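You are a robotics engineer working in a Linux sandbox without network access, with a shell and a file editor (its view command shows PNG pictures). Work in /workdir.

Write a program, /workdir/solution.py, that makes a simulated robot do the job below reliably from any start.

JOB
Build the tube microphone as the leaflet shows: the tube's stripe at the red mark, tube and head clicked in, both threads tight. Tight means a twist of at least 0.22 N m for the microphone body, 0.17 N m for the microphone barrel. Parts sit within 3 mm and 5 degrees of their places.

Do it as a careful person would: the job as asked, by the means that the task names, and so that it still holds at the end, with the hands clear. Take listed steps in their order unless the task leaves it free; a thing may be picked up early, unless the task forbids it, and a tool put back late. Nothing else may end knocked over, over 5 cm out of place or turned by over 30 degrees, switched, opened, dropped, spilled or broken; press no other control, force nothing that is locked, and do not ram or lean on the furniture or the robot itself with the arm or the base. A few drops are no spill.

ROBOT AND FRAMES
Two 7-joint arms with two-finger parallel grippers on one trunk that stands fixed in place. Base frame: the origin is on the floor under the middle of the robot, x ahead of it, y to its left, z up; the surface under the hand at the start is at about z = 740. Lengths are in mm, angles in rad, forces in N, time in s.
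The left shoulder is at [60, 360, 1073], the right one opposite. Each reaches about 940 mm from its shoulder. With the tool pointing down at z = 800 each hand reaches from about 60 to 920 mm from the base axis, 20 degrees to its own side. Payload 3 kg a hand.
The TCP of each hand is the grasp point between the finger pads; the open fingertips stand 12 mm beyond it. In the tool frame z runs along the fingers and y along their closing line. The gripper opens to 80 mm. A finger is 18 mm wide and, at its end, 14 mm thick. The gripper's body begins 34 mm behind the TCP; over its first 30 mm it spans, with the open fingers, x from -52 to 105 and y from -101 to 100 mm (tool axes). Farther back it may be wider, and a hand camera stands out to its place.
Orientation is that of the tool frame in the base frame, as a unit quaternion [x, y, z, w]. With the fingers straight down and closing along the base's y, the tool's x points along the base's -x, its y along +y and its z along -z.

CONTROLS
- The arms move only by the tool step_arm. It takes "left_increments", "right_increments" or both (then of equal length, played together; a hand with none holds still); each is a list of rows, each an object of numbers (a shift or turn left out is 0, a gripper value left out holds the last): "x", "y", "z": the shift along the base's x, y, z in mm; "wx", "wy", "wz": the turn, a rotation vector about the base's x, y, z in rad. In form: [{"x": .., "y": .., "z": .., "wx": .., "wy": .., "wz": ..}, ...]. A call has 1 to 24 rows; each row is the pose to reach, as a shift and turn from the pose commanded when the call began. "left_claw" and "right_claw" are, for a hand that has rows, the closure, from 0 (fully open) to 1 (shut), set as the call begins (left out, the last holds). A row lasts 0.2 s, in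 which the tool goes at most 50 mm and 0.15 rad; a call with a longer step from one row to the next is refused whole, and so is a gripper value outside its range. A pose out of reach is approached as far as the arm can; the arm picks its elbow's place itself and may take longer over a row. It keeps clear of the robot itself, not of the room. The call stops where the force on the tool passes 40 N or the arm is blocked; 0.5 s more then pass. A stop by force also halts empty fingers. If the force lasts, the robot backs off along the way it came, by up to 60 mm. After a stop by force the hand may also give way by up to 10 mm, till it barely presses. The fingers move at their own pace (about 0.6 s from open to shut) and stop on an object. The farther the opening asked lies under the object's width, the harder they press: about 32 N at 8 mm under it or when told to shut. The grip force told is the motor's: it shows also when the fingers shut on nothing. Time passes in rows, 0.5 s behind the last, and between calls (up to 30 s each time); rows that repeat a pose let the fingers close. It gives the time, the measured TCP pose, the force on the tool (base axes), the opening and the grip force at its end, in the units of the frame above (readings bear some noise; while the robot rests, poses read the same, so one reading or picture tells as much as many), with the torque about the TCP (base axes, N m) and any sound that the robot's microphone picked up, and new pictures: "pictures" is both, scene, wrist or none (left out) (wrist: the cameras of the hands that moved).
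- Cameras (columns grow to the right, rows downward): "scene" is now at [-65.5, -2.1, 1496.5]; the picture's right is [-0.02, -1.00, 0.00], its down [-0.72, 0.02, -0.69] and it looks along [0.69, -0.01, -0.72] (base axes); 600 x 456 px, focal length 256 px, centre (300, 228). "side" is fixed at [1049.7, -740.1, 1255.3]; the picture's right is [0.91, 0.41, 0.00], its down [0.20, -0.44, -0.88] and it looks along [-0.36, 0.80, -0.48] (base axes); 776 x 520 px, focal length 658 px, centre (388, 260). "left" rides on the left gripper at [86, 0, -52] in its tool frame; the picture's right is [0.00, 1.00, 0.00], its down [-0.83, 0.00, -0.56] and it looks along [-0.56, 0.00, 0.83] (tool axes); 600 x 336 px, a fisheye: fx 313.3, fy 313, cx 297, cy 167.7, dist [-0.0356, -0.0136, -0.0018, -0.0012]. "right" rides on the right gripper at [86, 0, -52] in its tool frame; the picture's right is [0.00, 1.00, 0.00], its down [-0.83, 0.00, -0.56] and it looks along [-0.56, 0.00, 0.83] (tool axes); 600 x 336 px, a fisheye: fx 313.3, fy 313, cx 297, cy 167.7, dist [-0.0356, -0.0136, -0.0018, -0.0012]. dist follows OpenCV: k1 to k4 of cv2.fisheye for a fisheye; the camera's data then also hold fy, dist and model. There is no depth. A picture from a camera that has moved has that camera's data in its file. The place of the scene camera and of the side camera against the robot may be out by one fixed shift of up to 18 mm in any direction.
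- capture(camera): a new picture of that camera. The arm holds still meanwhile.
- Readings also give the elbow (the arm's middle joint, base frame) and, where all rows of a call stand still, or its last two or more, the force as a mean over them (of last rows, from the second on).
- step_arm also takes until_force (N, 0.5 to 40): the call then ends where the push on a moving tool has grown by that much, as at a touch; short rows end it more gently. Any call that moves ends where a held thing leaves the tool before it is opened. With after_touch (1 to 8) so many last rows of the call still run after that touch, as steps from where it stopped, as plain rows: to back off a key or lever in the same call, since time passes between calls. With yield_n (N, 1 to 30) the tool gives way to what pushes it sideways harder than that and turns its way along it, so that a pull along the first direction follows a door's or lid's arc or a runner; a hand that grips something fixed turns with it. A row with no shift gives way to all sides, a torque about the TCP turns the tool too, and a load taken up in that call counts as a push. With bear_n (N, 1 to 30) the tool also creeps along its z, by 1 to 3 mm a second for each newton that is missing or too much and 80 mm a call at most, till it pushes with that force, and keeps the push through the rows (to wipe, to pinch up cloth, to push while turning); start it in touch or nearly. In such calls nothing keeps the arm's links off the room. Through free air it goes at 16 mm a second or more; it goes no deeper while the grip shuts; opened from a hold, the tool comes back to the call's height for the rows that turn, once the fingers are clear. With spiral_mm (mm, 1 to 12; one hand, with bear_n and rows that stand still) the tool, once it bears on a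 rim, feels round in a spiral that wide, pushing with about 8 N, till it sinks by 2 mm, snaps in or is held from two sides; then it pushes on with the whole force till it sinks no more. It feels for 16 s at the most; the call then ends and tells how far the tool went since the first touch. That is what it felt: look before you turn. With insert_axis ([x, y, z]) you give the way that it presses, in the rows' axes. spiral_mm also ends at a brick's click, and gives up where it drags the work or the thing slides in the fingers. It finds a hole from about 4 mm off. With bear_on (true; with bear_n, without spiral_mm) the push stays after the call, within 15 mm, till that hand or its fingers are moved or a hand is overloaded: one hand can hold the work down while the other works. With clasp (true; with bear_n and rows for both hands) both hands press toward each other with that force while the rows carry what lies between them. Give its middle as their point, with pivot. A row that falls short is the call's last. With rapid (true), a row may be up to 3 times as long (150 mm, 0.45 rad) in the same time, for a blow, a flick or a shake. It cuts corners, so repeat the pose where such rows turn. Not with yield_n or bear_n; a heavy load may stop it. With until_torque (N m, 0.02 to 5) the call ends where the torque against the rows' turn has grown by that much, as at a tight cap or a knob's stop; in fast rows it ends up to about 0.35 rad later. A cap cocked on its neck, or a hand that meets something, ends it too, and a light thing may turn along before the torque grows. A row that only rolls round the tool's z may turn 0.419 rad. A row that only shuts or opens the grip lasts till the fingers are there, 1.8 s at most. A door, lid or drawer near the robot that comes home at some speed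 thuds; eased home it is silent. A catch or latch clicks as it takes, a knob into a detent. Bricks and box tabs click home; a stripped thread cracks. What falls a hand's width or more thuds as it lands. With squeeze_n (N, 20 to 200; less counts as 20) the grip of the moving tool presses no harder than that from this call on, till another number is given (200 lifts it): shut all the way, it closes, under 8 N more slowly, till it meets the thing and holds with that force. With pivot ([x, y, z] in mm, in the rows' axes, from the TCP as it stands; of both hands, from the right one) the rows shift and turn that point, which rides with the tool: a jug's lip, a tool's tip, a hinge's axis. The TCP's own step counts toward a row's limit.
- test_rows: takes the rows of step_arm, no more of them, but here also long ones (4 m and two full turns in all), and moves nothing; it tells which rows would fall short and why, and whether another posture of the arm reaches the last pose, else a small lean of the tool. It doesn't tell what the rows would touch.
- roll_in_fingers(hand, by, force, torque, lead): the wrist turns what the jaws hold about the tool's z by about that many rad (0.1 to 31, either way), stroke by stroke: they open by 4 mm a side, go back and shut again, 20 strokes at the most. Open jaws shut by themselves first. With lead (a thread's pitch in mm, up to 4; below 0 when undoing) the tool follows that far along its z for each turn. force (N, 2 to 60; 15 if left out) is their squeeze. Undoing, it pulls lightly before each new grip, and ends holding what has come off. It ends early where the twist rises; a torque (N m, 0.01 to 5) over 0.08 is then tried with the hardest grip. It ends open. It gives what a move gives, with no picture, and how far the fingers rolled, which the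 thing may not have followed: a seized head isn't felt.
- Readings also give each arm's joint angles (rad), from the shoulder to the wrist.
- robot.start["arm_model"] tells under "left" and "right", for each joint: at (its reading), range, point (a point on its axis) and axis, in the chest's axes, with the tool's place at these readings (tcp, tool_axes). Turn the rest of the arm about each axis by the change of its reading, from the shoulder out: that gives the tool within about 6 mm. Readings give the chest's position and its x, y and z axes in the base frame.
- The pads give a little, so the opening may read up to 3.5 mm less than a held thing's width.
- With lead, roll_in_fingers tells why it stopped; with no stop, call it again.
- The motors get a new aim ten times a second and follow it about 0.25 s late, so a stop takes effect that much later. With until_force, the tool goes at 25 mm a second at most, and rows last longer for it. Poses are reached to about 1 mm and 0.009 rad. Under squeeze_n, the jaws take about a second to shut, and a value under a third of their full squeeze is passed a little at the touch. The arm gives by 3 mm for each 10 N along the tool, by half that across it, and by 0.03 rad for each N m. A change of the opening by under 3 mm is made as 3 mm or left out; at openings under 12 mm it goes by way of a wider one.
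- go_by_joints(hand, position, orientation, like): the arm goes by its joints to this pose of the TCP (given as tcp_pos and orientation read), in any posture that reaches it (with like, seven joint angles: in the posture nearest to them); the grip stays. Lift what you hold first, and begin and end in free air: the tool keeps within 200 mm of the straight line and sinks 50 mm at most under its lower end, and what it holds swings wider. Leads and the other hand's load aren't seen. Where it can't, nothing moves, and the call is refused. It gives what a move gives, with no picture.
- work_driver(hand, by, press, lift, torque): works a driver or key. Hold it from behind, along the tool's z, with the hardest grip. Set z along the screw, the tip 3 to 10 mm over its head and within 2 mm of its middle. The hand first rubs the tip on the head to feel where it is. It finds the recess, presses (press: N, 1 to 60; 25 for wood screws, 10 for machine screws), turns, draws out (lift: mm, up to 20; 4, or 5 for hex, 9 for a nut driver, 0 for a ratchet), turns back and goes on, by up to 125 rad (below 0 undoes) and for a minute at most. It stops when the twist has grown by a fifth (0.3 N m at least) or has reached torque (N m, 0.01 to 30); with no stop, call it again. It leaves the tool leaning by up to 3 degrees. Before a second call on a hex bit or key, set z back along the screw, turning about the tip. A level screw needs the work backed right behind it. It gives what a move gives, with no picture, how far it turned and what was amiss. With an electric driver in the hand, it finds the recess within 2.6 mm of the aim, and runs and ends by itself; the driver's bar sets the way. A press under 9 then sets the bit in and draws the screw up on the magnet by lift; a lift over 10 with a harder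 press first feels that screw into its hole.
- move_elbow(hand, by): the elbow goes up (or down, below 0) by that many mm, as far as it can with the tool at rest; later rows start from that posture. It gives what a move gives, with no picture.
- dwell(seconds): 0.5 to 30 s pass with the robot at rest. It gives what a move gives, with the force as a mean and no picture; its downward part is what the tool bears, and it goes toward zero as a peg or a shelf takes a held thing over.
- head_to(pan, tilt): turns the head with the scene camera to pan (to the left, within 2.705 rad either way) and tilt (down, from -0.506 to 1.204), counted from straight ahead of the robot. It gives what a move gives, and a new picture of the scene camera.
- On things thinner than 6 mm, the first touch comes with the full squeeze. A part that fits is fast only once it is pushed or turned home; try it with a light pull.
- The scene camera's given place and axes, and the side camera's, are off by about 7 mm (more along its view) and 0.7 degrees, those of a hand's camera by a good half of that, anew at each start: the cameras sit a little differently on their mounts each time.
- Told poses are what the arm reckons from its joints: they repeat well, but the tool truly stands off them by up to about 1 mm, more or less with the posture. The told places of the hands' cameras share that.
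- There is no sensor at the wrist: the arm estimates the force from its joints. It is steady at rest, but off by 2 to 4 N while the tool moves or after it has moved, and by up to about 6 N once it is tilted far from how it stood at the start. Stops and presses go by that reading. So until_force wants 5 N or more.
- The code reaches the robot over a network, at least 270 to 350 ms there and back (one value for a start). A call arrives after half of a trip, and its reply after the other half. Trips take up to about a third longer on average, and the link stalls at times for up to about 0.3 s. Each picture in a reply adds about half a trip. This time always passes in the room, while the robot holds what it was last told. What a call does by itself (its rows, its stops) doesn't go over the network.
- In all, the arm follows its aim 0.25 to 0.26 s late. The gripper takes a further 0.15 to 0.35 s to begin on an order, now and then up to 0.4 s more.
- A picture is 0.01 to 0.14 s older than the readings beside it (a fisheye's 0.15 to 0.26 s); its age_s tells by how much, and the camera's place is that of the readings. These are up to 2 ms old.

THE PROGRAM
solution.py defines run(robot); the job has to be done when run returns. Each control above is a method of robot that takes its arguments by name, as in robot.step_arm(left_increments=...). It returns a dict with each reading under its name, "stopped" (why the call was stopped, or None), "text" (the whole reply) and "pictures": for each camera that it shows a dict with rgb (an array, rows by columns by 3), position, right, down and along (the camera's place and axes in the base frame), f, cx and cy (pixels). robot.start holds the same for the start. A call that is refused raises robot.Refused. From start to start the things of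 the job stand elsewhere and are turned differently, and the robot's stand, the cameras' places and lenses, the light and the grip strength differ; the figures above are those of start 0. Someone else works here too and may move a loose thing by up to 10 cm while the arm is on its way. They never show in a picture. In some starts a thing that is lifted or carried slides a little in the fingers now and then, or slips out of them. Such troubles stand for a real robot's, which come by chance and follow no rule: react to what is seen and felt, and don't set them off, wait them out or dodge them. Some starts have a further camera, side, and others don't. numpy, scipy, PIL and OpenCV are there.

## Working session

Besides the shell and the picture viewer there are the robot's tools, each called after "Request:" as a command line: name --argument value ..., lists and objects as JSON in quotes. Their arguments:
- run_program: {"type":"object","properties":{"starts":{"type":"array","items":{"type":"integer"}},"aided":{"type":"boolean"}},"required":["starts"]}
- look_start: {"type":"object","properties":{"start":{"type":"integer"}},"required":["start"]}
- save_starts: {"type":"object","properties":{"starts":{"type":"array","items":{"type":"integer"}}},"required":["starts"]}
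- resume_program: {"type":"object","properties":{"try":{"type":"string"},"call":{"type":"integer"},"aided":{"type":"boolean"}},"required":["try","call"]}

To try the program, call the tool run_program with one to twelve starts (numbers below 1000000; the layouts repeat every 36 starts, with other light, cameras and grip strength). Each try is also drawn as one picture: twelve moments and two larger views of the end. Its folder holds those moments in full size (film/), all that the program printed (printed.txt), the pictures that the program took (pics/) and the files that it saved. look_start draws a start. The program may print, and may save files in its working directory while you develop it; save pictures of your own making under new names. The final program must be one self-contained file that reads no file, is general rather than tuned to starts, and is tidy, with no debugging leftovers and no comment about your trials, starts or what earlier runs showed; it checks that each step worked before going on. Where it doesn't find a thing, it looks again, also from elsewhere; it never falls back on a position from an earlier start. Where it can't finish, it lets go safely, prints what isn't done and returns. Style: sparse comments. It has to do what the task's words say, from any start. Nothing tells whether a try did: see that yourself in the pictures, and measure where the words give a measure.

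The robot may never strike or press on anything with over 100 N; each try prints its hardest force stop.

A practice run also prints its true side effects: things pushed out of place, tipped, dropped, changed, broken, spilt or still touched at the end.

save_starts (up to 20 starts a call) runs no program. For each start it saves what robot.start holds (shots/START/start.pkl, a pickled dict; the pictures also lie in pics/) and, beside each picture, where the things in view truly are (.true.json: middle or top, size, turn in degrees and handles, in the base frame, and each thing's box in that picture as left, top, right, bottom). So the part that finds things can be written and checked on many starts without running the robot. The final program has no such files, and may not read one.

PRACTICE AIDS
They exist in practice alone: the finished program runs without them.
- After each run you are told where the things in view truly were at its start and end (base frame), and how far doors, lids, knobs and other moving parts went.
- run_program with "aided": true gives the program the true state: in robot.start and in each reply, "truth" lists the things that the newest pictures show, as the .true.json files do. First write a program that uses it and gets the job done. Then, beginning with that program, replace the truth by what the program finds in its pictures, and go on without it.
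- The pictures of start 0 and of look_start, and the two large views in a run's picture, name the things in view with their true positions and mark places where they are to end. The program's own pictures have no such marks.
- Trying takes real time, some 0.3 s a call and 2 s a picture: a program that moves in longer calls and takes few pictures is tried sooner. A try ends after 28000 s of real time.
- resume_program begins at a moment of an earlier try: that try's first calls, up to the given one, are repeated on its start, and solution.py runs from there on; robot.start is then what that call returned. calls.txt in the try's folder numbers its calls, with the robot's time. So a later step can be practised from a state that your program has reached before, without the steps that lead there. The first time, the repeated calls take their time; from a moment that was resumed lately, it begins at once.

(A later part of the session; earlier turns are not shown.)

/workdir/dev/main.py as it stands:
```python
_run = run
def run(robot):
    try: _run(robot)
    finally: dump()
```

View /tmp/a.png

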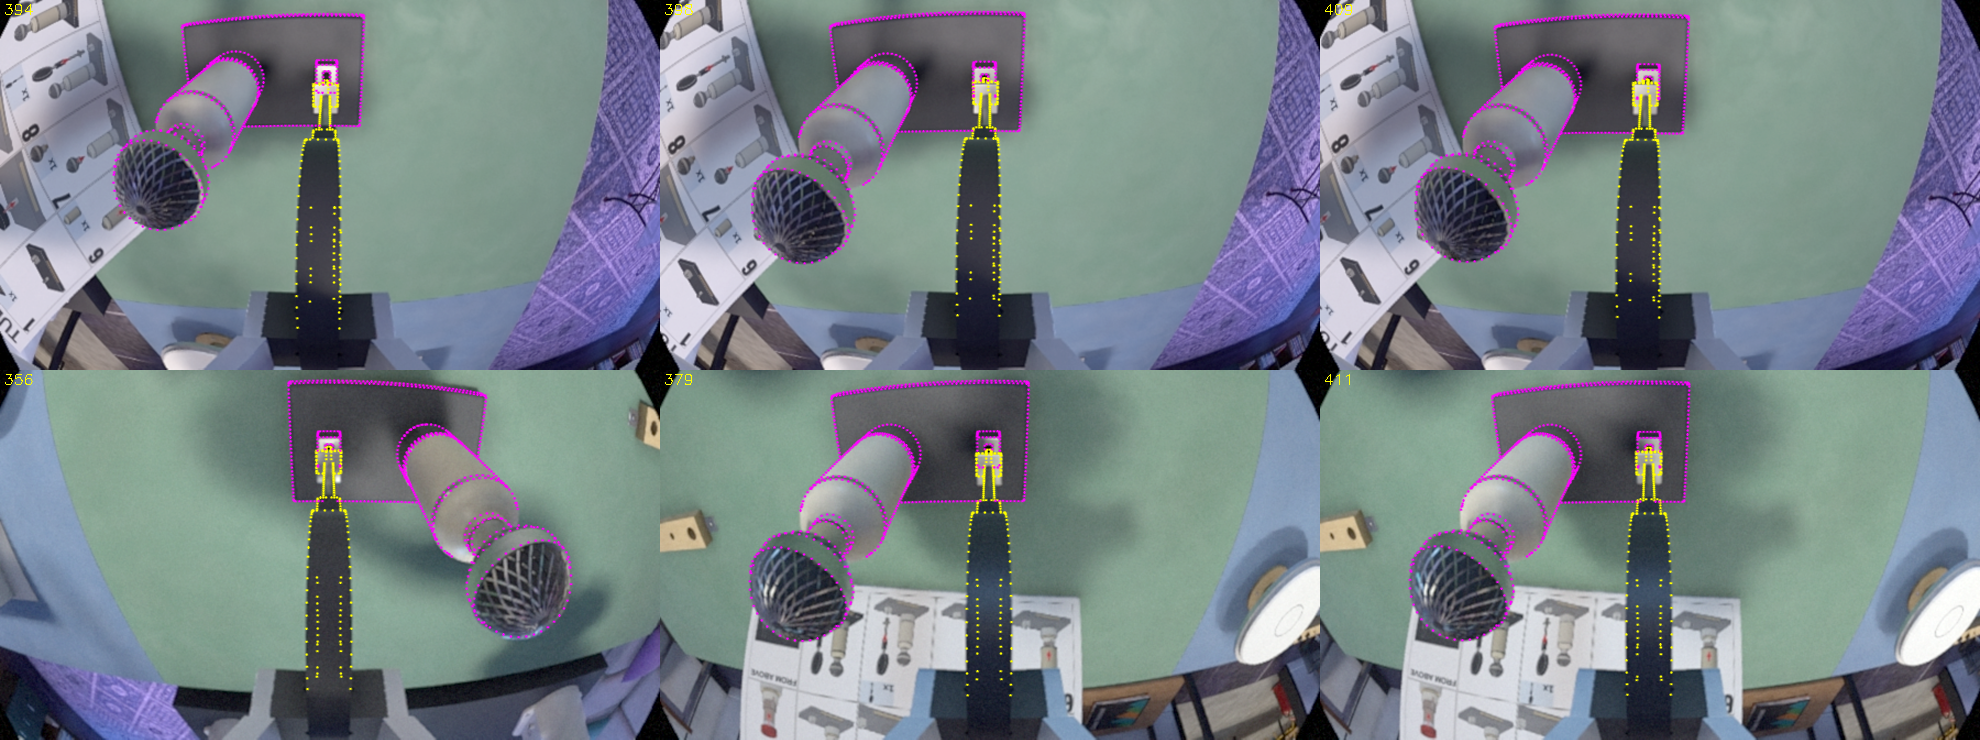

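```bash
cd /workdir/dev; wc -l [a-z]_*.py main.py; cat a_head.py b_solids.py c_fit.py
```

```text
   87 a_head.py
  162 b_solids.py
  175 c_fit.py
   64 d_parts.py
  162 e_find.py
  117 f_arm.py
  204 g_rig.py
  133 h_scout.py
  272 i_hands.py
  124 j_site.py
  291 k_build.py
   96 z_debug.py
    4 main.py
 1891 total
"""Builds the tube microphone. Lengths are in mm, angles in rad, poses are 4x4 matrices."""
import re
from collections import namedtuple
from functools import cached_property

import cv2
import numpy as np
from scipy.spatial.transform import Rotation

TABLE = 740.0
HANDS = ("left", "right")
OTHER = {"left": "right", "right": "left"}
X, Y, Z = np.eye(3)


class Trouble(Exception):
    """A step did not work."""


class FootMoved(Trouble):
    pass


# ---------------------------------------------------------------- geometry

def unit(v):
    return v / np.linalg.norm(v, axis=-1, keepdims=True)


def turn(vector):
    return Rotation.from_rotvec(np.array(vector, float)).as_matrix()


def rotvec(matrix):
    return Rotation.from_matrix(matrix).as_rotvec()


def pose(place=(0, 0, 0), axes=np.eye(3)):
    T = np.eye(4)
    T[:3, :3], T[:3, 3] = axes, place
    return T


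def shift(x=0.0, y=0.0, z=0.0):
    return pose((x, y, z))


def spin(axis, angle):
    return pose(axes=turn(axis * angle))


def inv(T):
    return np.linalg.inv(T)


def put(T, points):
    return np.asarray(points, float) @ T[:3, :3].T + T[:3, 3]


def moved(T, by):
    return shift(*by) @ T


def bearing(v):
    return np.arctan2(v[1], v[0])


def wrap(angle):
    return (angle + np.pi) % (2 * np.pi) - np.pi


def between(a, b):
    return np.arccos(np.clip(np.dot(unit(a), unit(b)), -1, 1))


def gap(A, B):
    return np.linalg.norm(A[:3, 3] - B[:3, 3])


def blend(A, B, share):
    return pose(A[:3, 3] + share * (B[:3, 3] - A[:3, 3]), turn(share * rotvec(B[:3, :3] @ A[:3, :3].T)) @ A[:3, :3])


def line(a, b, step):
    count = max(2, int(np.ceil(np.linalg.norm(np.subtract(b, a)) / step)) + 1)
    return np.linspace(a, b, count)


# ---------------------------------------------------------------- solids
# Each gives its distance to points, and its outline from an eye as points with tangents.

def join(pieces):
    pieces = list(pieces) or [(np.zeros((0, 3)), np.zeros((0, 3)))]
    return tuple(np.concatenate(column) for column in zip(*pieces))


def circle(radius, height, step):
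    a = np.linspace(0, 2 * np.pi, max(8, int(2 * np.pi * radius / step)), endpoint=False)
    c, s = np.cos(a), np.sin(a)
    return np.c_[radius * c, radius * s, np.full(len(a), height)], np.c_[-s, c, 0 * a]


def stroke(a, b, step):
    ends = line(a, b, step)
    points = (ends[1:] + ends[:-1]) / 2
    return points, np.tile(unit(ends[-1] - ends[0]), (len(points), 1))


class Cone:
    def __init__(self, low, high, radius, top=None, bore=0.0, rims=(0, 1), clear=False):
        self.low, self.high, self.bore, self.rims, self.clear = low, high, bore, rims, clear
        self.radii = (radius, radius if top is None else top)

    def distance(self, p):
        r, z = np.hypot(p[..., 0], p[..., 1]), p[..., 2]
        side = r - np.interp(z, (self.low, self.high), self.radii)
        if self.bore:
            side = np.maximum(side, self.bore - r)
        ends = np.maximum(self.low - z, z - self.high)
        return np.minimum(np.maximum(side, ends), 0) + np.hypot(np.maximum(side, 0), np.maximum(ends, 0))

    def outline(self, eye, step):
        heights = (self.low, self.high)
        pieces = [circle(r, heights[i], step) for i in self.rims for r in (self.radii[i], self.bore) if r]
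        slope = (self.radii[1] - self.radii[0]) / (self.high - self.low)
        cosine = (self.radii[0] + slope * (eye[2] - self.low)) / max(np.hypot(*eye[:2]), 1e-6)
        if abs(cosine) < 1:
            for a in bearing(eye) + np.arccos(cosine) * np.array([-1, 1]):
                ends = [(r * np.cos(a), r * np.sin(a), z) for r, z in zip(self.radii, heights)]
                pieces.append(stroke(*ends, step))
        return join(pieces)


class Ball:
    clear = False

    def __init__(self, height, radius):
        self.centre, self.radius = Z * height, radius

    def distance(self, p):
        return np.linalg.norm(p - self.centre, axis=-1) - self.radius

    def outline(self, eye, step):
        ray = eye - self.centre
        back = self.radius ** 2 / np.linalg.norm(ray)
        across = unit(np.cross(ray, (0.31, 0.77, 0.56)))
        axes = np.c_[across, np.cross(unit(ray), across), unit(ray)]
        points, tangents = circle(np.sqrt(max(self.radius ** 2 - back ** 2, 1)), back, step)
        return points @ axes.T + self.centre, tangents @ axes.T


class Dome(Ball):
    def outline(self, eye, step):
        points, tangents = super().outline(eye, step)
        upper = points[:, 2] > self.centre[2]
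        return points[upper], tangents[upper]


class Box:
    clear = False

    def __init__(self, xs, ys, zs):
        self.ends = np.array([xs, ys, zs], float)

    def distance(self, p):
        out = np.maximum(self.ends[:, 0] - p, p - self.ends[:, 1])
        return np.minimum(out.max(-1), 0) + np.linalg.norm(np.maximum(out, 0), axis=-1)

    def outline(self, eye, step):
        corner = lambda k: [self.ends[i, k >> i & 1] for i in range(3)]
        return join(stroke(corner(k), corner(k | 1 << i), step)
                    for k in range(8) for i in range(3) if not k >> i & 1)


class Placed:
    """A solid at a pose."""

    def __init__(self, T, solid):
        self.T, self.back, self.solid, self.clear = T, inv(T), solid, solid.clear

    def distance(self, p):
        return self.solid.distance(put(self.back, p))

    def outline(self, eye, step):
        points, tangents = self.solid.outline(put(self.back, eye), step)
        return put(self.T, points), tangents @ self.T[:3, :3].T


class Plain(Placed):
    """A solid at a pose that shows no edges to rely on."""

    def outline(self, eye, step):
        return join([])


class Drawing:
    """Lines and circles on a face."""
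    clear = True

    def __init__(self, lines=(), circles=()):
        self.lines, self.circles = lines, circles

    def distance(self, p):
        return np.full(p.shape[:-1], np.inf)

    def outline(self, eye, step):
        pieces = [stroke(a, b, step) for corners in self.lines for a, b in zip(corners, corners[1:])]
        for x, y, z, radius in self.circles:
            points, tangents = circle(radius, z, step)
            pieces.append((points + (x, y, 0), tangents))
        return join(pieces)


class Group:
    clear = False

    def __init__(self, *solids):
        self.solids = solids

    def distance(self, p):
        return np.min([s.distance(p) for s in self.solids], axis=0)

    def hides(self, p):
        return sum((s.distance(p) < -0.15 for s in self.solids if not s.clear), np.zeros(p.shape[:-1], bool))

    def outline(self, eye, step):
        return join(s.outline(eye, step) for s in self.solids)


def painted(colour, solid):
    solid.colour = colour
    return solid


def rectangle(xs, ys, z):
    return [(xs[i], ys[j], z) for i, j in ((0, 0), (1, 0), (1, 1), (0, 1), (0, 0))]


def seen(points, eye, things):
    """Which points no thing, given as (pose, shape), hides from the eye."""
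    rays = eye - points
    reach = np.r_[np.geomspace(0.4, 8, 9), np.arange(11, 60, 3.5), np.arange(60, 260, 7)]
    reach = np.minimum(reach, np.linalg.norm(rays, axis=1, keepdims=True) - 20)
    probes = points[:, None] + unit(rays)[:, None] * reach[..., None]
    free = np.ones(len(points), bool)
    for T, shape in things:
        free[free] = ~shape.hides(put(inv(T), probes[free])).any(1)
    return free


# ---------------------------------------------------------------- pictures

class View:
    """A picture with its camera. `mount` corrects the camera's told pose."""

    def __init__(self, picture, mount=np.eye(4)):
        self.picture, self.mount = picture, mount
        u, _, vt = np.linalg.svd(np.c_[picture["right"], picture["down"], picture["along"]])
        self.told = pose(picture["position"], u @ vt)
        self.size = picture["rgb"].shape[1::-1]
        self.logs = cv2.GaussianBlur(np.log(picture["rgb"].astype(np.float32) + 12), (0, 0), 0.7)
        self.blockers = []

    @property
    def T(self):
        return self.told @ self.mount

    @property
    def eye(self):
        return self.T[:3, 3]

    @cached_property
    def edges(self):
        """Strength of the edges across eight directions."""
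        du, dv = (cv2.Sobel(cv2.GaussianBlur(self.logs, (0, 0), 0.7), -1, *order) / 8 for order in ((1, 0), (0, 1)))
        across = [contrast(du * np.float32(np.cos(a)) + dv * np.float32(np.sin(a))) for a in np.arange(8) * np.pi / 8]
        return np.array([cv2.GaussianBlur(np.sqrt(np.clip(c, 0.01, 0.12)), (0, 0), 0.9) for c in across])

    def pixels(self, c):
        p = self.picture
        r = np.hypot(c[..., 0], c[..., 1]) + 1e-9
        a = np.minimum(np.arctan2(r, c[..., 2]), 1.4)
        k = p.get("dist", ())
        scale = (np.tan(a) if p.get("model") != "fisheye" else
                 a * (1 + a ** 2 * np.polyval(k[::-1], a ** 2))) / r
        return np.stack([p["f"] * scale * c[..., 0] + p["cx"],
                         p.get("fy", p["f"]) * scale * c[..., 1] + p["cy"]], -1)

    def project(self, points):
        return self.pixels(put(inv(self.T), points))

    def within(self, uv, margin=3):
        centre = np.array(self.size) / 2
        return (abs(uv - centre) < centre - margin).all(-1) & (np.linalg.norm(uv - centre, axis=-1) < 310 - margin)


def sample(image, uv):
    shape = uv.shape[:-1]
    flat = uv.reshape(-1, 2).astype(np.float32)
    grid = np.resize(flat, (len(flat) // 1024 + 1, 1024, 2))
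    values = cv2.remap(image, grid, None, cv2.INTER_LINEAR)
    return values.reshape(grid.size // 2, -1)[:len(flat)].reshape(shape + image.shape[2:])


def contrast(change):
    """Strength of a step in log colour, with hue weighted over brightness."""
    grey = change.mean(-1, keepdims=True)
    return np.sqrt(grey[..., 0] ** 2 + 3 * ((change - grey) ** 2).sum(-1))


def visible_outline(view, shape, T, others=()):
    """Points of the shape's outline in its own frame, and their normals in the picture."""
    step = max(1.2, 3.5 * gap(view.T, T) / view.picture["f"])
    points, tangents = shape.outline(put(inv(T), view.eye), step)
    world = put(T, points)
    uv = view.project(world)
    along = view.project(put(T, points + 0.1 * tangents)) - uv
    keep = view.within(uv, 6)
    keep[keep] = seen(world[keep], view.eye, [(T, shape), *others, *view.blockers])
    return points[keep], unit(along[keep] + 1e-12) @ [[0, 1], [-1, 0]]


def nearest_edges(view, uv, normals, reach):
    """Pixels of the best edge along each normal, with weights."""
    offsets = np.arange(-reach - 1, reach + 1.01, 0.5)
    across = uv[:, None] + normals[:, None] * offsets[:, None]
    sideways = (normals @ [[0, -1], [1, 0]])[:, None]
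    profile = sum(sample(view.logs, across + k * sideways) for k in (-1.5, 0, 1.5)) / 3
    strength = contrast(profile[:, 2:] - profile[:, :-2])
    left, mid, right = strength[:, :-2], strength[:, 1:-1], strength[:, 2:]
    offsets = offsets[2:-2]
    merit = np.sqrt(mid) * (mid >= left) * (mid > right) * np.exp(-(offsets / reach) ** 2)
    pick = np.arange(len(uv)), merit.argmax(1)
    bend = np.minimum(left[pick] + right[pick] - 2 * mid[pick], -1e-6)
    offset = offsets[pick[1]] + np.clip((left[pick] - right[pick]) / bend / 4, -0.25, 0.25)
    weight = np.clip((mid[pick] - 0.02) / 0.06, 0, 1) * (merit[pick] > 0)
    return uv + normals * offset[:, None], weight


def nudge(d):
    return pose(d[:3], turn(d[3:]))


def edge_terms(view, shape, T, frame, reach, others):
    """Edge misfits, their weights, and their slopes by a nudge of the thing (in `frame`) and of the camera."""
    points, normals = visible_outline(view, shape, T, others)
    if len(points) == 0:
        return np.zeros(0), np.zeros(0), np.zeros((0, 6)), np.zeros((0, 6))
    world = put(T, points)
    c = put(inv(view.T), world)
    uv = view.pixels(c)
    found, weight = nearest_edges(view, uv, normals, reach)
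    misfit = ((found - uv) * normals).sum(1)
    slope = np.stack([((view.pixels(c + 0.01 * e) - uv) * normals).sum(1) / 0.01 for e in (X, Y, Z)], 1)
    local = slope @ view.T[:3, :3].T @ frame[:3, :3]
    weight = weight / (1 + (misfit / (0.3 * reach)) ** 2) ** 2
    return misfit, weight, np.c_[local, np.cross(put(inv(frame), world), local)], -np.c_[slope, np.cross(c, slope)]


def lock_on(shape, T, views, spread, frame, others):
    """Of many nudges, drawn ever nearer to the best so far, the one that lays the outline most on edges."""
    outlines = []
    for view in views:
        points, normals = visible_outline(view, shape, T, others)
        uv = view.project(put(T, points))
        slopes = np.stack([view.project(put(frame @ nudge(0.01 * step) @ inv(frame) @ T, points)) - uv
                           for step in np.diag(spread)]) / 0.01
        outlines.append((view, uv, slopes, np.round(bearing(normals.T) * 8 / np.pi).astype(int) % 8))
    count = max(sum(len(uv) for _, uv, *_ in outlines), 1)
    random, best = np.random.default_rng(0), np.zeros((1, 6))
    for scale, keep in ((0.9, 30), (0.3, 12), (0.15, 5), (0.07, 2), (0.03, 1)):
        trials = np.vstack([best, random.choice(best, 700) + random.normal(0, scale, (700, 6))])
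        scores = -0.001 * (trials ** 2).sum(1)
        for view, uv, slopes, directions in outlines:
            u, v = np.clip(uv + np.tensordot(trials, slopes, 1) + 0.5, 0, np.subtract(view.size, 1)).astype(int).T
            scores += view.edges[directions[:, None], v, u].sum(0) / count
        best = trials[np.argsort(-scores)[:keep]]
    return best[0]


def fit(shape, T, views, freedom, frame=None, others=()):
    """Fits a pose to the edges. `freedom` gives the spread of three shifts and three turns in `frame`.

    Returns the pose and the share of the outline that lies on edges.
    """
    spread, frame = np.array(freedom, float), shift(*T[:3, 3]) if frame is None else frame
    local, total = inv(frame) @ T, lock_on(shape, T, views, spread, frame, others)
    frame = frame @ nudge(total * spread)
    for reach in (4, 3, 2, 2):
        misfit, weight, slopes, _ = join(edge_terms(v, shape, frame @ local, frame, reach, others) for v in views)
        if len(misfit) < 12:
            return T, 0.0
        J = slopes * spread
        trust = weight / (0.7 * reach) ** 2
        d = np.linalg.solve(J.T * trust @ J + np.eye(6), J.T @ (trust * misfit) - total)
        total, frame = total + d, frame @ nudge(d * spread)
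    return frame @ local, np.mean((abs(misfit) < 1) * (weight > 0.1))


def calibrate(sightings, reaches=(8, 8, 6, 4, 3, 2, 2, 2)):
    """Fits one camera's mount together with things given as [shape, pose, freedom, views]."""
    views = [v for *_, group in sightings for v in group]
    spread = np.concatenate([[4, 4, 4, 0.008, 0.008, 0.008]] + [s[2] for s in sightings])
    total = np.zeros(len(spread))
    for reach in reaches:
        H, g = np.eye(len(spread)), -total
        for k, (shape, T, _, group) in enumerate(sightings):
            misfit, weight, own, camera = join(edge_terms(v, shape, T, shift(*T[:3, 3]), reach, ()) for v in group)
            J = np.zeros((len(misfit), len(spread)))
            J[:, :6], J[:, 6 * k + 6:6 * k + 12] = camera, own
            J *= spread
            trust = weight / (0.7 * reach) ** 2
            H, g = H + J.T * trust @ J, g + J.T @ (trust * misfit)
        d = np.linalg.solve(H, g)
        total = total + d
        steps = (d * spread).reshape(-1, 6)
        mount = views[0].mount @ nudge(steps[0])
        for view in views:
            view.mount = mount
        for sighting, step in zip(sightings, steps[1:]):
            frame = shift(*sighting[1][:3, 3])
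            sighting[1] = frame @ nudge(step) @ inv(frame) @ sighting[1]
    return mount
```

```bash
cd /workdir/dev; cat d_parts.py e_find.py
```

```text
# ---------------------------------------------------------------- the parts
# Each has z along its axis as built.

STUD, SLOT = shift(-30.2, 0, 19), shift(52.5, 0, 38)
BOARD = shift(y=-96) @ spin(X, -np.pi / 6)
PIN_HOLES = [(8.75 * np.cos(a), 8.75 * np.sin(a), 48, 1.5) for a in (np.arange(8) + 0.5) * np.pi / 4]
SHAPES = {
    "foot": Group(painted("black", Box((-85.3, 85.3), (-55, 55), (0, 16.3))),
                  painted("black", Plain(np.eye(4), Box((-80, 80), (-50, 50), (0, 19)))),
                  painted("steel", Placed(STUD, Cone(0, 25, 5, rims=(1,)))),
                  painted("steel", Placed(SLOT, Box((-9, 9), (-13, 13), (-19, 0)))),
                  Placed(SLOT, Drawing([rectangle((-3, 3), (-7.2, 7.2), 0)]))),
    "washer": Group(painted("black", Cone(0, 14, 21.5)), Drawing(circles=[(0, 0, 14, 5.5)])),
    "body": Group(painted("white", Plain(np.eye(4), Cone(0, 6, 25))), Cone(0, 26.6, 26.3),
                  painted("brass", Cone(26.6, 32.3, 22.4, rims=(0,))), painted("white", Cone(32.3, 48, 19.8)),
                  Drawing([rectangle((11.4, 20), (-1.4, 1.4), 48)], [*PIN_HOLES, (0, 0, 0, 5)])),
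    "tube": Group(Cone(-14, 0, 3.6, rims=(0,)), painted("brown", Cone(0, 16, 16.4)),
                  Cone(16, 44, 13.4, rims=(), clear=True), painted("steel", Plain(np.eye(4), Cone(16, 46, 10))),
                  Plain(np.eye(4), Ball(44, 14)), Dome(46, 10.9)),
    "ring": Group(painted("red", Cone(0, 12, 19.5, bore=13.5))),
    "barrel": Group(Cone(0, 4, 26.2, bore=22.5), painted("white", Cone(4, 82, 26.2, rims=(1,))),
                    Cone(82, 86, 26.2, rims=(1,)), painted("white", Cone(86, 94.5, 26.2, 23.5, rims=())),
                    Cone(94.5, 99, 23.5, 13, rims=()), Cone(99, 104, 12.1), Drawing(circles=[(0, 0, 104, 6.3)])),
    "head": Group(painted("steel", Ball(0, 24.6)), Cone(-5.2, 5.2, 25), painted("steel", Cone(-36.4, -21, 11.6)),
                  painted("brass", Cone(-46.4, -36.4, 5.9, rims=(0,)))),
    "shield": Group(painted("black", Placed(shift(z=180) @ spin(Y, np.pi / 2),
                                            Group(Cone(-5.2, 5.2, 39.7, bore=35), Cone(-1, 1, 35, rims=())))),
                    painted("black", Box((-6, 6), (-6, 6), (92, 125))), Cone(20, 140, 3.2, rims=()),
                    Box((-9, 9), (-9, 9), (18, 20)), Box((-2, 2), (-6, 6), (0, 18))),
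    "rack": Group(painted("wood", Box((-85, 85), (-25, 25), (0, 20))),
                  painted("steel", Box((-71, -53), (-9, 9), (20, 22))),
                  Drawing(circles=[(0, 0, 20, 6), (62, 0, 20, 9.5)])),
    "leaflet": Group(painted("white", Placed(BOARD, Box((-210, 210), (0, 4), (0, 304)))),
                     Plain(shift(y=97) @ spin(X, 0.155), Box((-210, 210), (-8, 0), (0, 266)))),
}
EXTENT = {"foot": 105, "washer": 26, "body": 56, "tube": 62, "ring": 24, "barrel": 110, "head": 52, "shield": 225,
          "rack": 92, "leaflet": 340}
ROUND = ("washer", "body", "tube", "ring", "barrel", "head")
MIDDLE = {"tube": 8, "barrel": 48, "body": 24, "shield": 170}
SLACK = {"leaflet": 10, "shield": 12}


def lying(height, degrees):
    return shift(z=height) @ spin(Y, np.radians(degrees))


UPRIGHT = np.eye(4)
# The ways a thing can rest on the table, the usual one first.
RESTS = {"leaflet": [UPRIGHT], "rack": [UPRIGHT], "foot": [UPRIGHT], "ring": [UPRIGHT], "barrel": [lying(26, 90), UPRIGHT],
         "body": [UPRIGHT, lying(26, 90), lying(48, 180)], "tube": [lying(18, 96)], "head": [lying(25, tilt) for tilt in (90, 66, 125, 160)],
         "washer": [UPRIGHT], "shield": [lying(9, 91) @ shift(z=-170) @ shift(x=3)]}


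def bulk(name):
    """Small balls that line a part."""
    span = np.arange(-220, 221, 10)
    points = np.stack(np.meshgrid(span, span, span + 5), -1).reshape(-1, 3)
    points = points[abs(SHAPES[name].distance(points) + 3) < 5]
    return np.c_[points, np.full(len(points), 5)]


BULK = {name: bulk(name) for name in (*ROUND, "foot", "shield")}


# ---------------------------------------------------------------- finding things by their colours

# Middle and spread of brightness, redness and blueness, as logarithms against the lit mat.
COLOURS = {
    "mat": ((-0.2, 0.0, 0.02), (0.6, 0.07, 0.08)),
    "black": ((-0.7, 0.22, 0.06), (0.45, 0.08, 0.09)),
    "steel": ((-0.1, 0.2, 0.14), (0.75, 0.11, 0.12)),
    "white": ((0.35, 0.24, 0.2), (0.45, 0.09, 0.13)),
    "brass": ((-0.2, 0.33, -0.25), (0.6, 0.14, 0.2)),
    "brown": ((-0.5, 0.47, -0.02), (0.5, 0.15, 0.1)),
    "red": ((-0.4, 1.0, -0.02), (0.7, 0.33, 0.2)),
    "wood": ((0.1, 0.38, -0.07), (0.45, 0.09, 0.09)),
}
TONES = np.array([[1 / 3, 1, 0.073], [1 / 3, -1, -0.927], [1 / 3, 0, 1.073]], np.float32)
CELL = 4.0


def mat_colour(views):
    logs = np.concatenate([view.logs.reshape(-1, 3) for view in views])
    green = logs @ (-1, 2, -1)
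    return np.median(logs[green > np.percentile(green, 70)], axis=0)


def likeness(view, colour):
    middle, spread = np.array(COLOURS[colour], np.float32)
    misfit = ((((view.logs - view.cast) @ TONES - middle) / spread) ** 2).sum(-1)
    return 1 / (1 + (misfit / 2.2) ** 2)


def light_at(view, place):
    """The mat's colour in the light around this place."""
    tones = (sample(view.logs, view.project(circle(45, TABLE, 2)[0] + (*place[:2], 0))) - view.cast) @ TONES
    green = np.linalg.norm(tones[:, 1:], axis=1) < 0.12
    return view.cast + (min(np.median(tones[green, 0]) + 0.2, 0) if green.sum() > 10 else 0)


def uncovered(view, things):
    """A picture that is 1 where neither the things nor the hand are seen."""
    mask = view.within(np.indices(view.size).T).astype(np.float32).copy()
    for T, shape in [*things, *view.blockers]:
        for solid in shape.solids:
            points = put(inv(view.T) @ T, solid.outline(put(inv(T), view.eye), 6)[0])
            points = points[points[:, 2] > 5]
            if len(points) > 2:
                cv2.fillConvexPoly(mask, cv2.convexHull(view.pixels(points).round().astype(np.int32)), 0)
    return mask


def stencil(name, rest):
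    """Points by colour on the top of a resting thing, and on the mat around it."""
    step = EXTENT[name] / 22
    span = np.arange(-26, 27) * step
    ys = span[span < -20] if name == "leaflet" else span  # the leaflet hides what is behind it
    grid = np.stack(np.meshgrid(span, ys, np.arange(rest[2, 3] + EXTENT[name], 0, -step / 2), indexing="ij"), -1)
    distances = np.array([solid.distance(put(inv(rest), grid)) for solid in SHAPES[name].solids])
    inside = distances.min(0) < step / 4
    covered = inside.any(2).astype(np.uint8)
    i, j = np.nonzero(covered)
    k = inside.argmax(2)[i, j]
    colours = np.array([getattr(solid, "colour", "") for solid in SHAPES[name].solids])[distances[:, i, j, k].argmin(0)]
    marks = {colour: grid[i, j, k][colours == colour] for colour in sorted(set(colours) - {""})}
    away = cv2.distanceTransform(1 - covered, cv2.DIST_L2, 5) * step
    marks["mat"] = grid[:, :, -1][abs(away - 6 - step) <= step / 2]
    random = np.random.default_rng(0)
    return {colour: random.permutation(points)[:40] for colour, points in marks.items()}


class Search:
    """Looks for one thing in some views, leaving out what the others cover."""

    def __init__(self, name, views, others):
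        self.name, self.views, self.others = name, views, others
        self.masks, self.pictures = [uncovered(view, others) for view in views], {}

    def presence(self, colour, points):
        if colour not in self.pictures:
            self.pictures[colour] = [np.dstack([likeness(view, colour) * mask, mask])
                                     for view, mask in zip(self.views, self.masks)]
        total = sum(sample(picture, view.project(points)) for view, picture in zip(self.views, self.pictures[colour]))
        return (total[..., 0] + (0.12 if colour == "mat" else 0.01)) / (total[..., 1] + 0.2)

    def match(self, T):
        """How well the colours agree with the thing resting at this pose."""
        base = shift(*T[:2, 3], TABLE)
        marks = {colour: put(base, points) for colour, points in stencil(self.name, inv(base) @ T).items()}
        if len(self.views) == 1:
            marks = {colour: points[seen(points + 2 * Z, self.views[0].eye, [(T, SHAPES[self.name])])]
                     for colour, points in marks.items()}
        shares = [self.presence(colour, points).mean() for colour, points in marks.items() if len(points)]
        return np.prod(shares) ** (1 / len(shares))

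    def guesses(self, rest, low, high):
        margin = int(1.25 * EXTENT[self.name] / CELL) + 1
        xs, ys = (np.arange(a - margin * CELL, b + margin * CELL, CELL) for a, b in zip(low, high))
        ground = np.stack(np.meshgrid(xs, ys, [TABLE], indexing="ij"), -1)[:, :, 0]
        nx, ny, storey = len(xs) - 2 * margin, len(ys) - 2 * margin, max(6, EXTENT[self.name] / 14)
        headings = np.linspace(0, 2 * np.pi, 1 if self.name in ROUND and abs(rest[2, 2]) > 0.99 else 48, endpoint=False)
        marks, scores = stencil(self.name, rest), np.ones((len(headings), nx, ny), np.float32)
        for colour, points in marks.items():
            levels = np.round(points[:, 2] / storey)
            layers = {level: self.presence(colour, ground + level * storey * Z) for level in set(levels)}
            for score, heading in zip(scores, headings):
                cells = np.round(put(spin(Z, heading), points)[:, :2] / CELL).astype(int).clip(-margin, margin) + margin
                score *= sum(layers[level][i:i + nx, j:j + ny] for (i, j), level in zip(cells, levels)) / len(points)
        for _ in range(4):
            k, i, j = np.unravel_index(scores.argmax(), scores.shape)
            place = shift(xs[i + margin], ys[j + margin], TABLE)
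            yield scores[k, i, j] ** (1 / len(marks)), place @ spin(Z, headings[k]) @ rest
            scores[abs(wrap(headings - headings[k])) < 0.7, max(i - 7, 0):i + 8, max(j - 7, 0):j + 8] = 0

    def pivot(self, T):
        return pose(put(T, MIDDLE.get(self.name, 0) * Z), turn(Z * bearing(T[:, 2])))

    def settle(self, T):
        """The pose near T that fits the edges, and its quality."""
        rise, tilt = (0.01, 1e-4) if abs(T[2, 2]) > 0.99 else (0.7, 0.25 if self.name == "head" else 0.01)
        T, share = fit(SHAPES[self.name], T, self.views, (4, 4, rise, 1e-4, tilt, 0.15), self.pivot(T), self.others)
        match = self.match(T) * (self.name != "head" or T[2, 2] < 0.5)  # else its stem would be in the table
        return T, np.sqrt(match * share * (share if len(self.views) == 1 else match))  # close up, edges tell more

    def best(self, low=(280, -680), high=(1020, 680)):
        guesses = sorted((guess for rest in RESTS[self.name] for guess in self.guesses(rest, low, high)),
                         key=lambda guess: -guess[0])
        results = [self.settle(T) for score, T in guesses[:6] if score > 0.75 * guesses[0][0]]
        for count in (12, 2):
            T = max(results, key=lambda result: result[1])[0]
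            swings = np.linspace(0, 2 * np.pi, count if abs(T[2, 2]) < 0.99 else 1, endpoint=False)
            results += [self.settle(self.pivot(T) @ spin(Z, swing) @ inv(self.pivot(T)) @ T) for swing in swings]
        return max(results, key=lambda result: result[1])


# ---------------------------------------------------------------- the cameras' mounts

def pads(opening):
    corners = np.array([(9, 2, 9), (9, 9.4, 9.1), (9, 9.5, -5.2), (-9, 8.9, -5.7), (-9, 0.5, -5.7), (-9, 0.5, 0.8)])
    corners[:, 1] += opening / 2
    return Group(Drawing([corners, corners * (1, -1, 1)]))


def rough_mount(views):
    """The shift of a hand's camera that lays the outline of the dark finger pads on the pictures."""
    points, tangents = pads(views[0].opening).outline(None, 1.5)
    shifts = np.stack(np.meshgrid(*[np.arange(-12, 12.1, 0.75)] * 3), -1).reshape(-1, 1, 3)
    ahead, along = (views[0].pixels(put(inv(CAMERA), p)) for p in (points, points + 0.1 * tangents))
    inward = unit(along - ahead) @ [[0, 1], [-1, 0]] * np.sign(points[:, 1:2])
    uv = views[0].pixels(put(inv(CAMERA), points) - shifts)
    grey = np.mean([view.logs.mean(-1) for view in views], axis=0)
    steps = sample(grey, uv - 2 * inward) - sample(grey, uv + 2 * inward)
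    return pose(shifts[np.clip(steps, -0.3, 0.6).mean(1).argmax(), 0])


def find_mount(views, things=()):
    """Sets the mount of a hand's camera from its open pads, and from upright things given as (pose, shape)."""
    bare = [View(view.picture, rough_mount(views) if not things else view.mount) for view in views[:2]]
    sightings = [[pads(view.opening), view.tool, [0.01] * 3 + [1e-4] * 3, [same]] for view, same in zip(views, bare)]
    sightings += [[shape, T, (5, 5, 0.01, 1e-4, 1e-4, 0.1), views] for T, shape in things]
    mount = calibrate(sightings, (5, 4, 3, 2, 2))
    for view in views:
        view.mount = mount
    return mount
```

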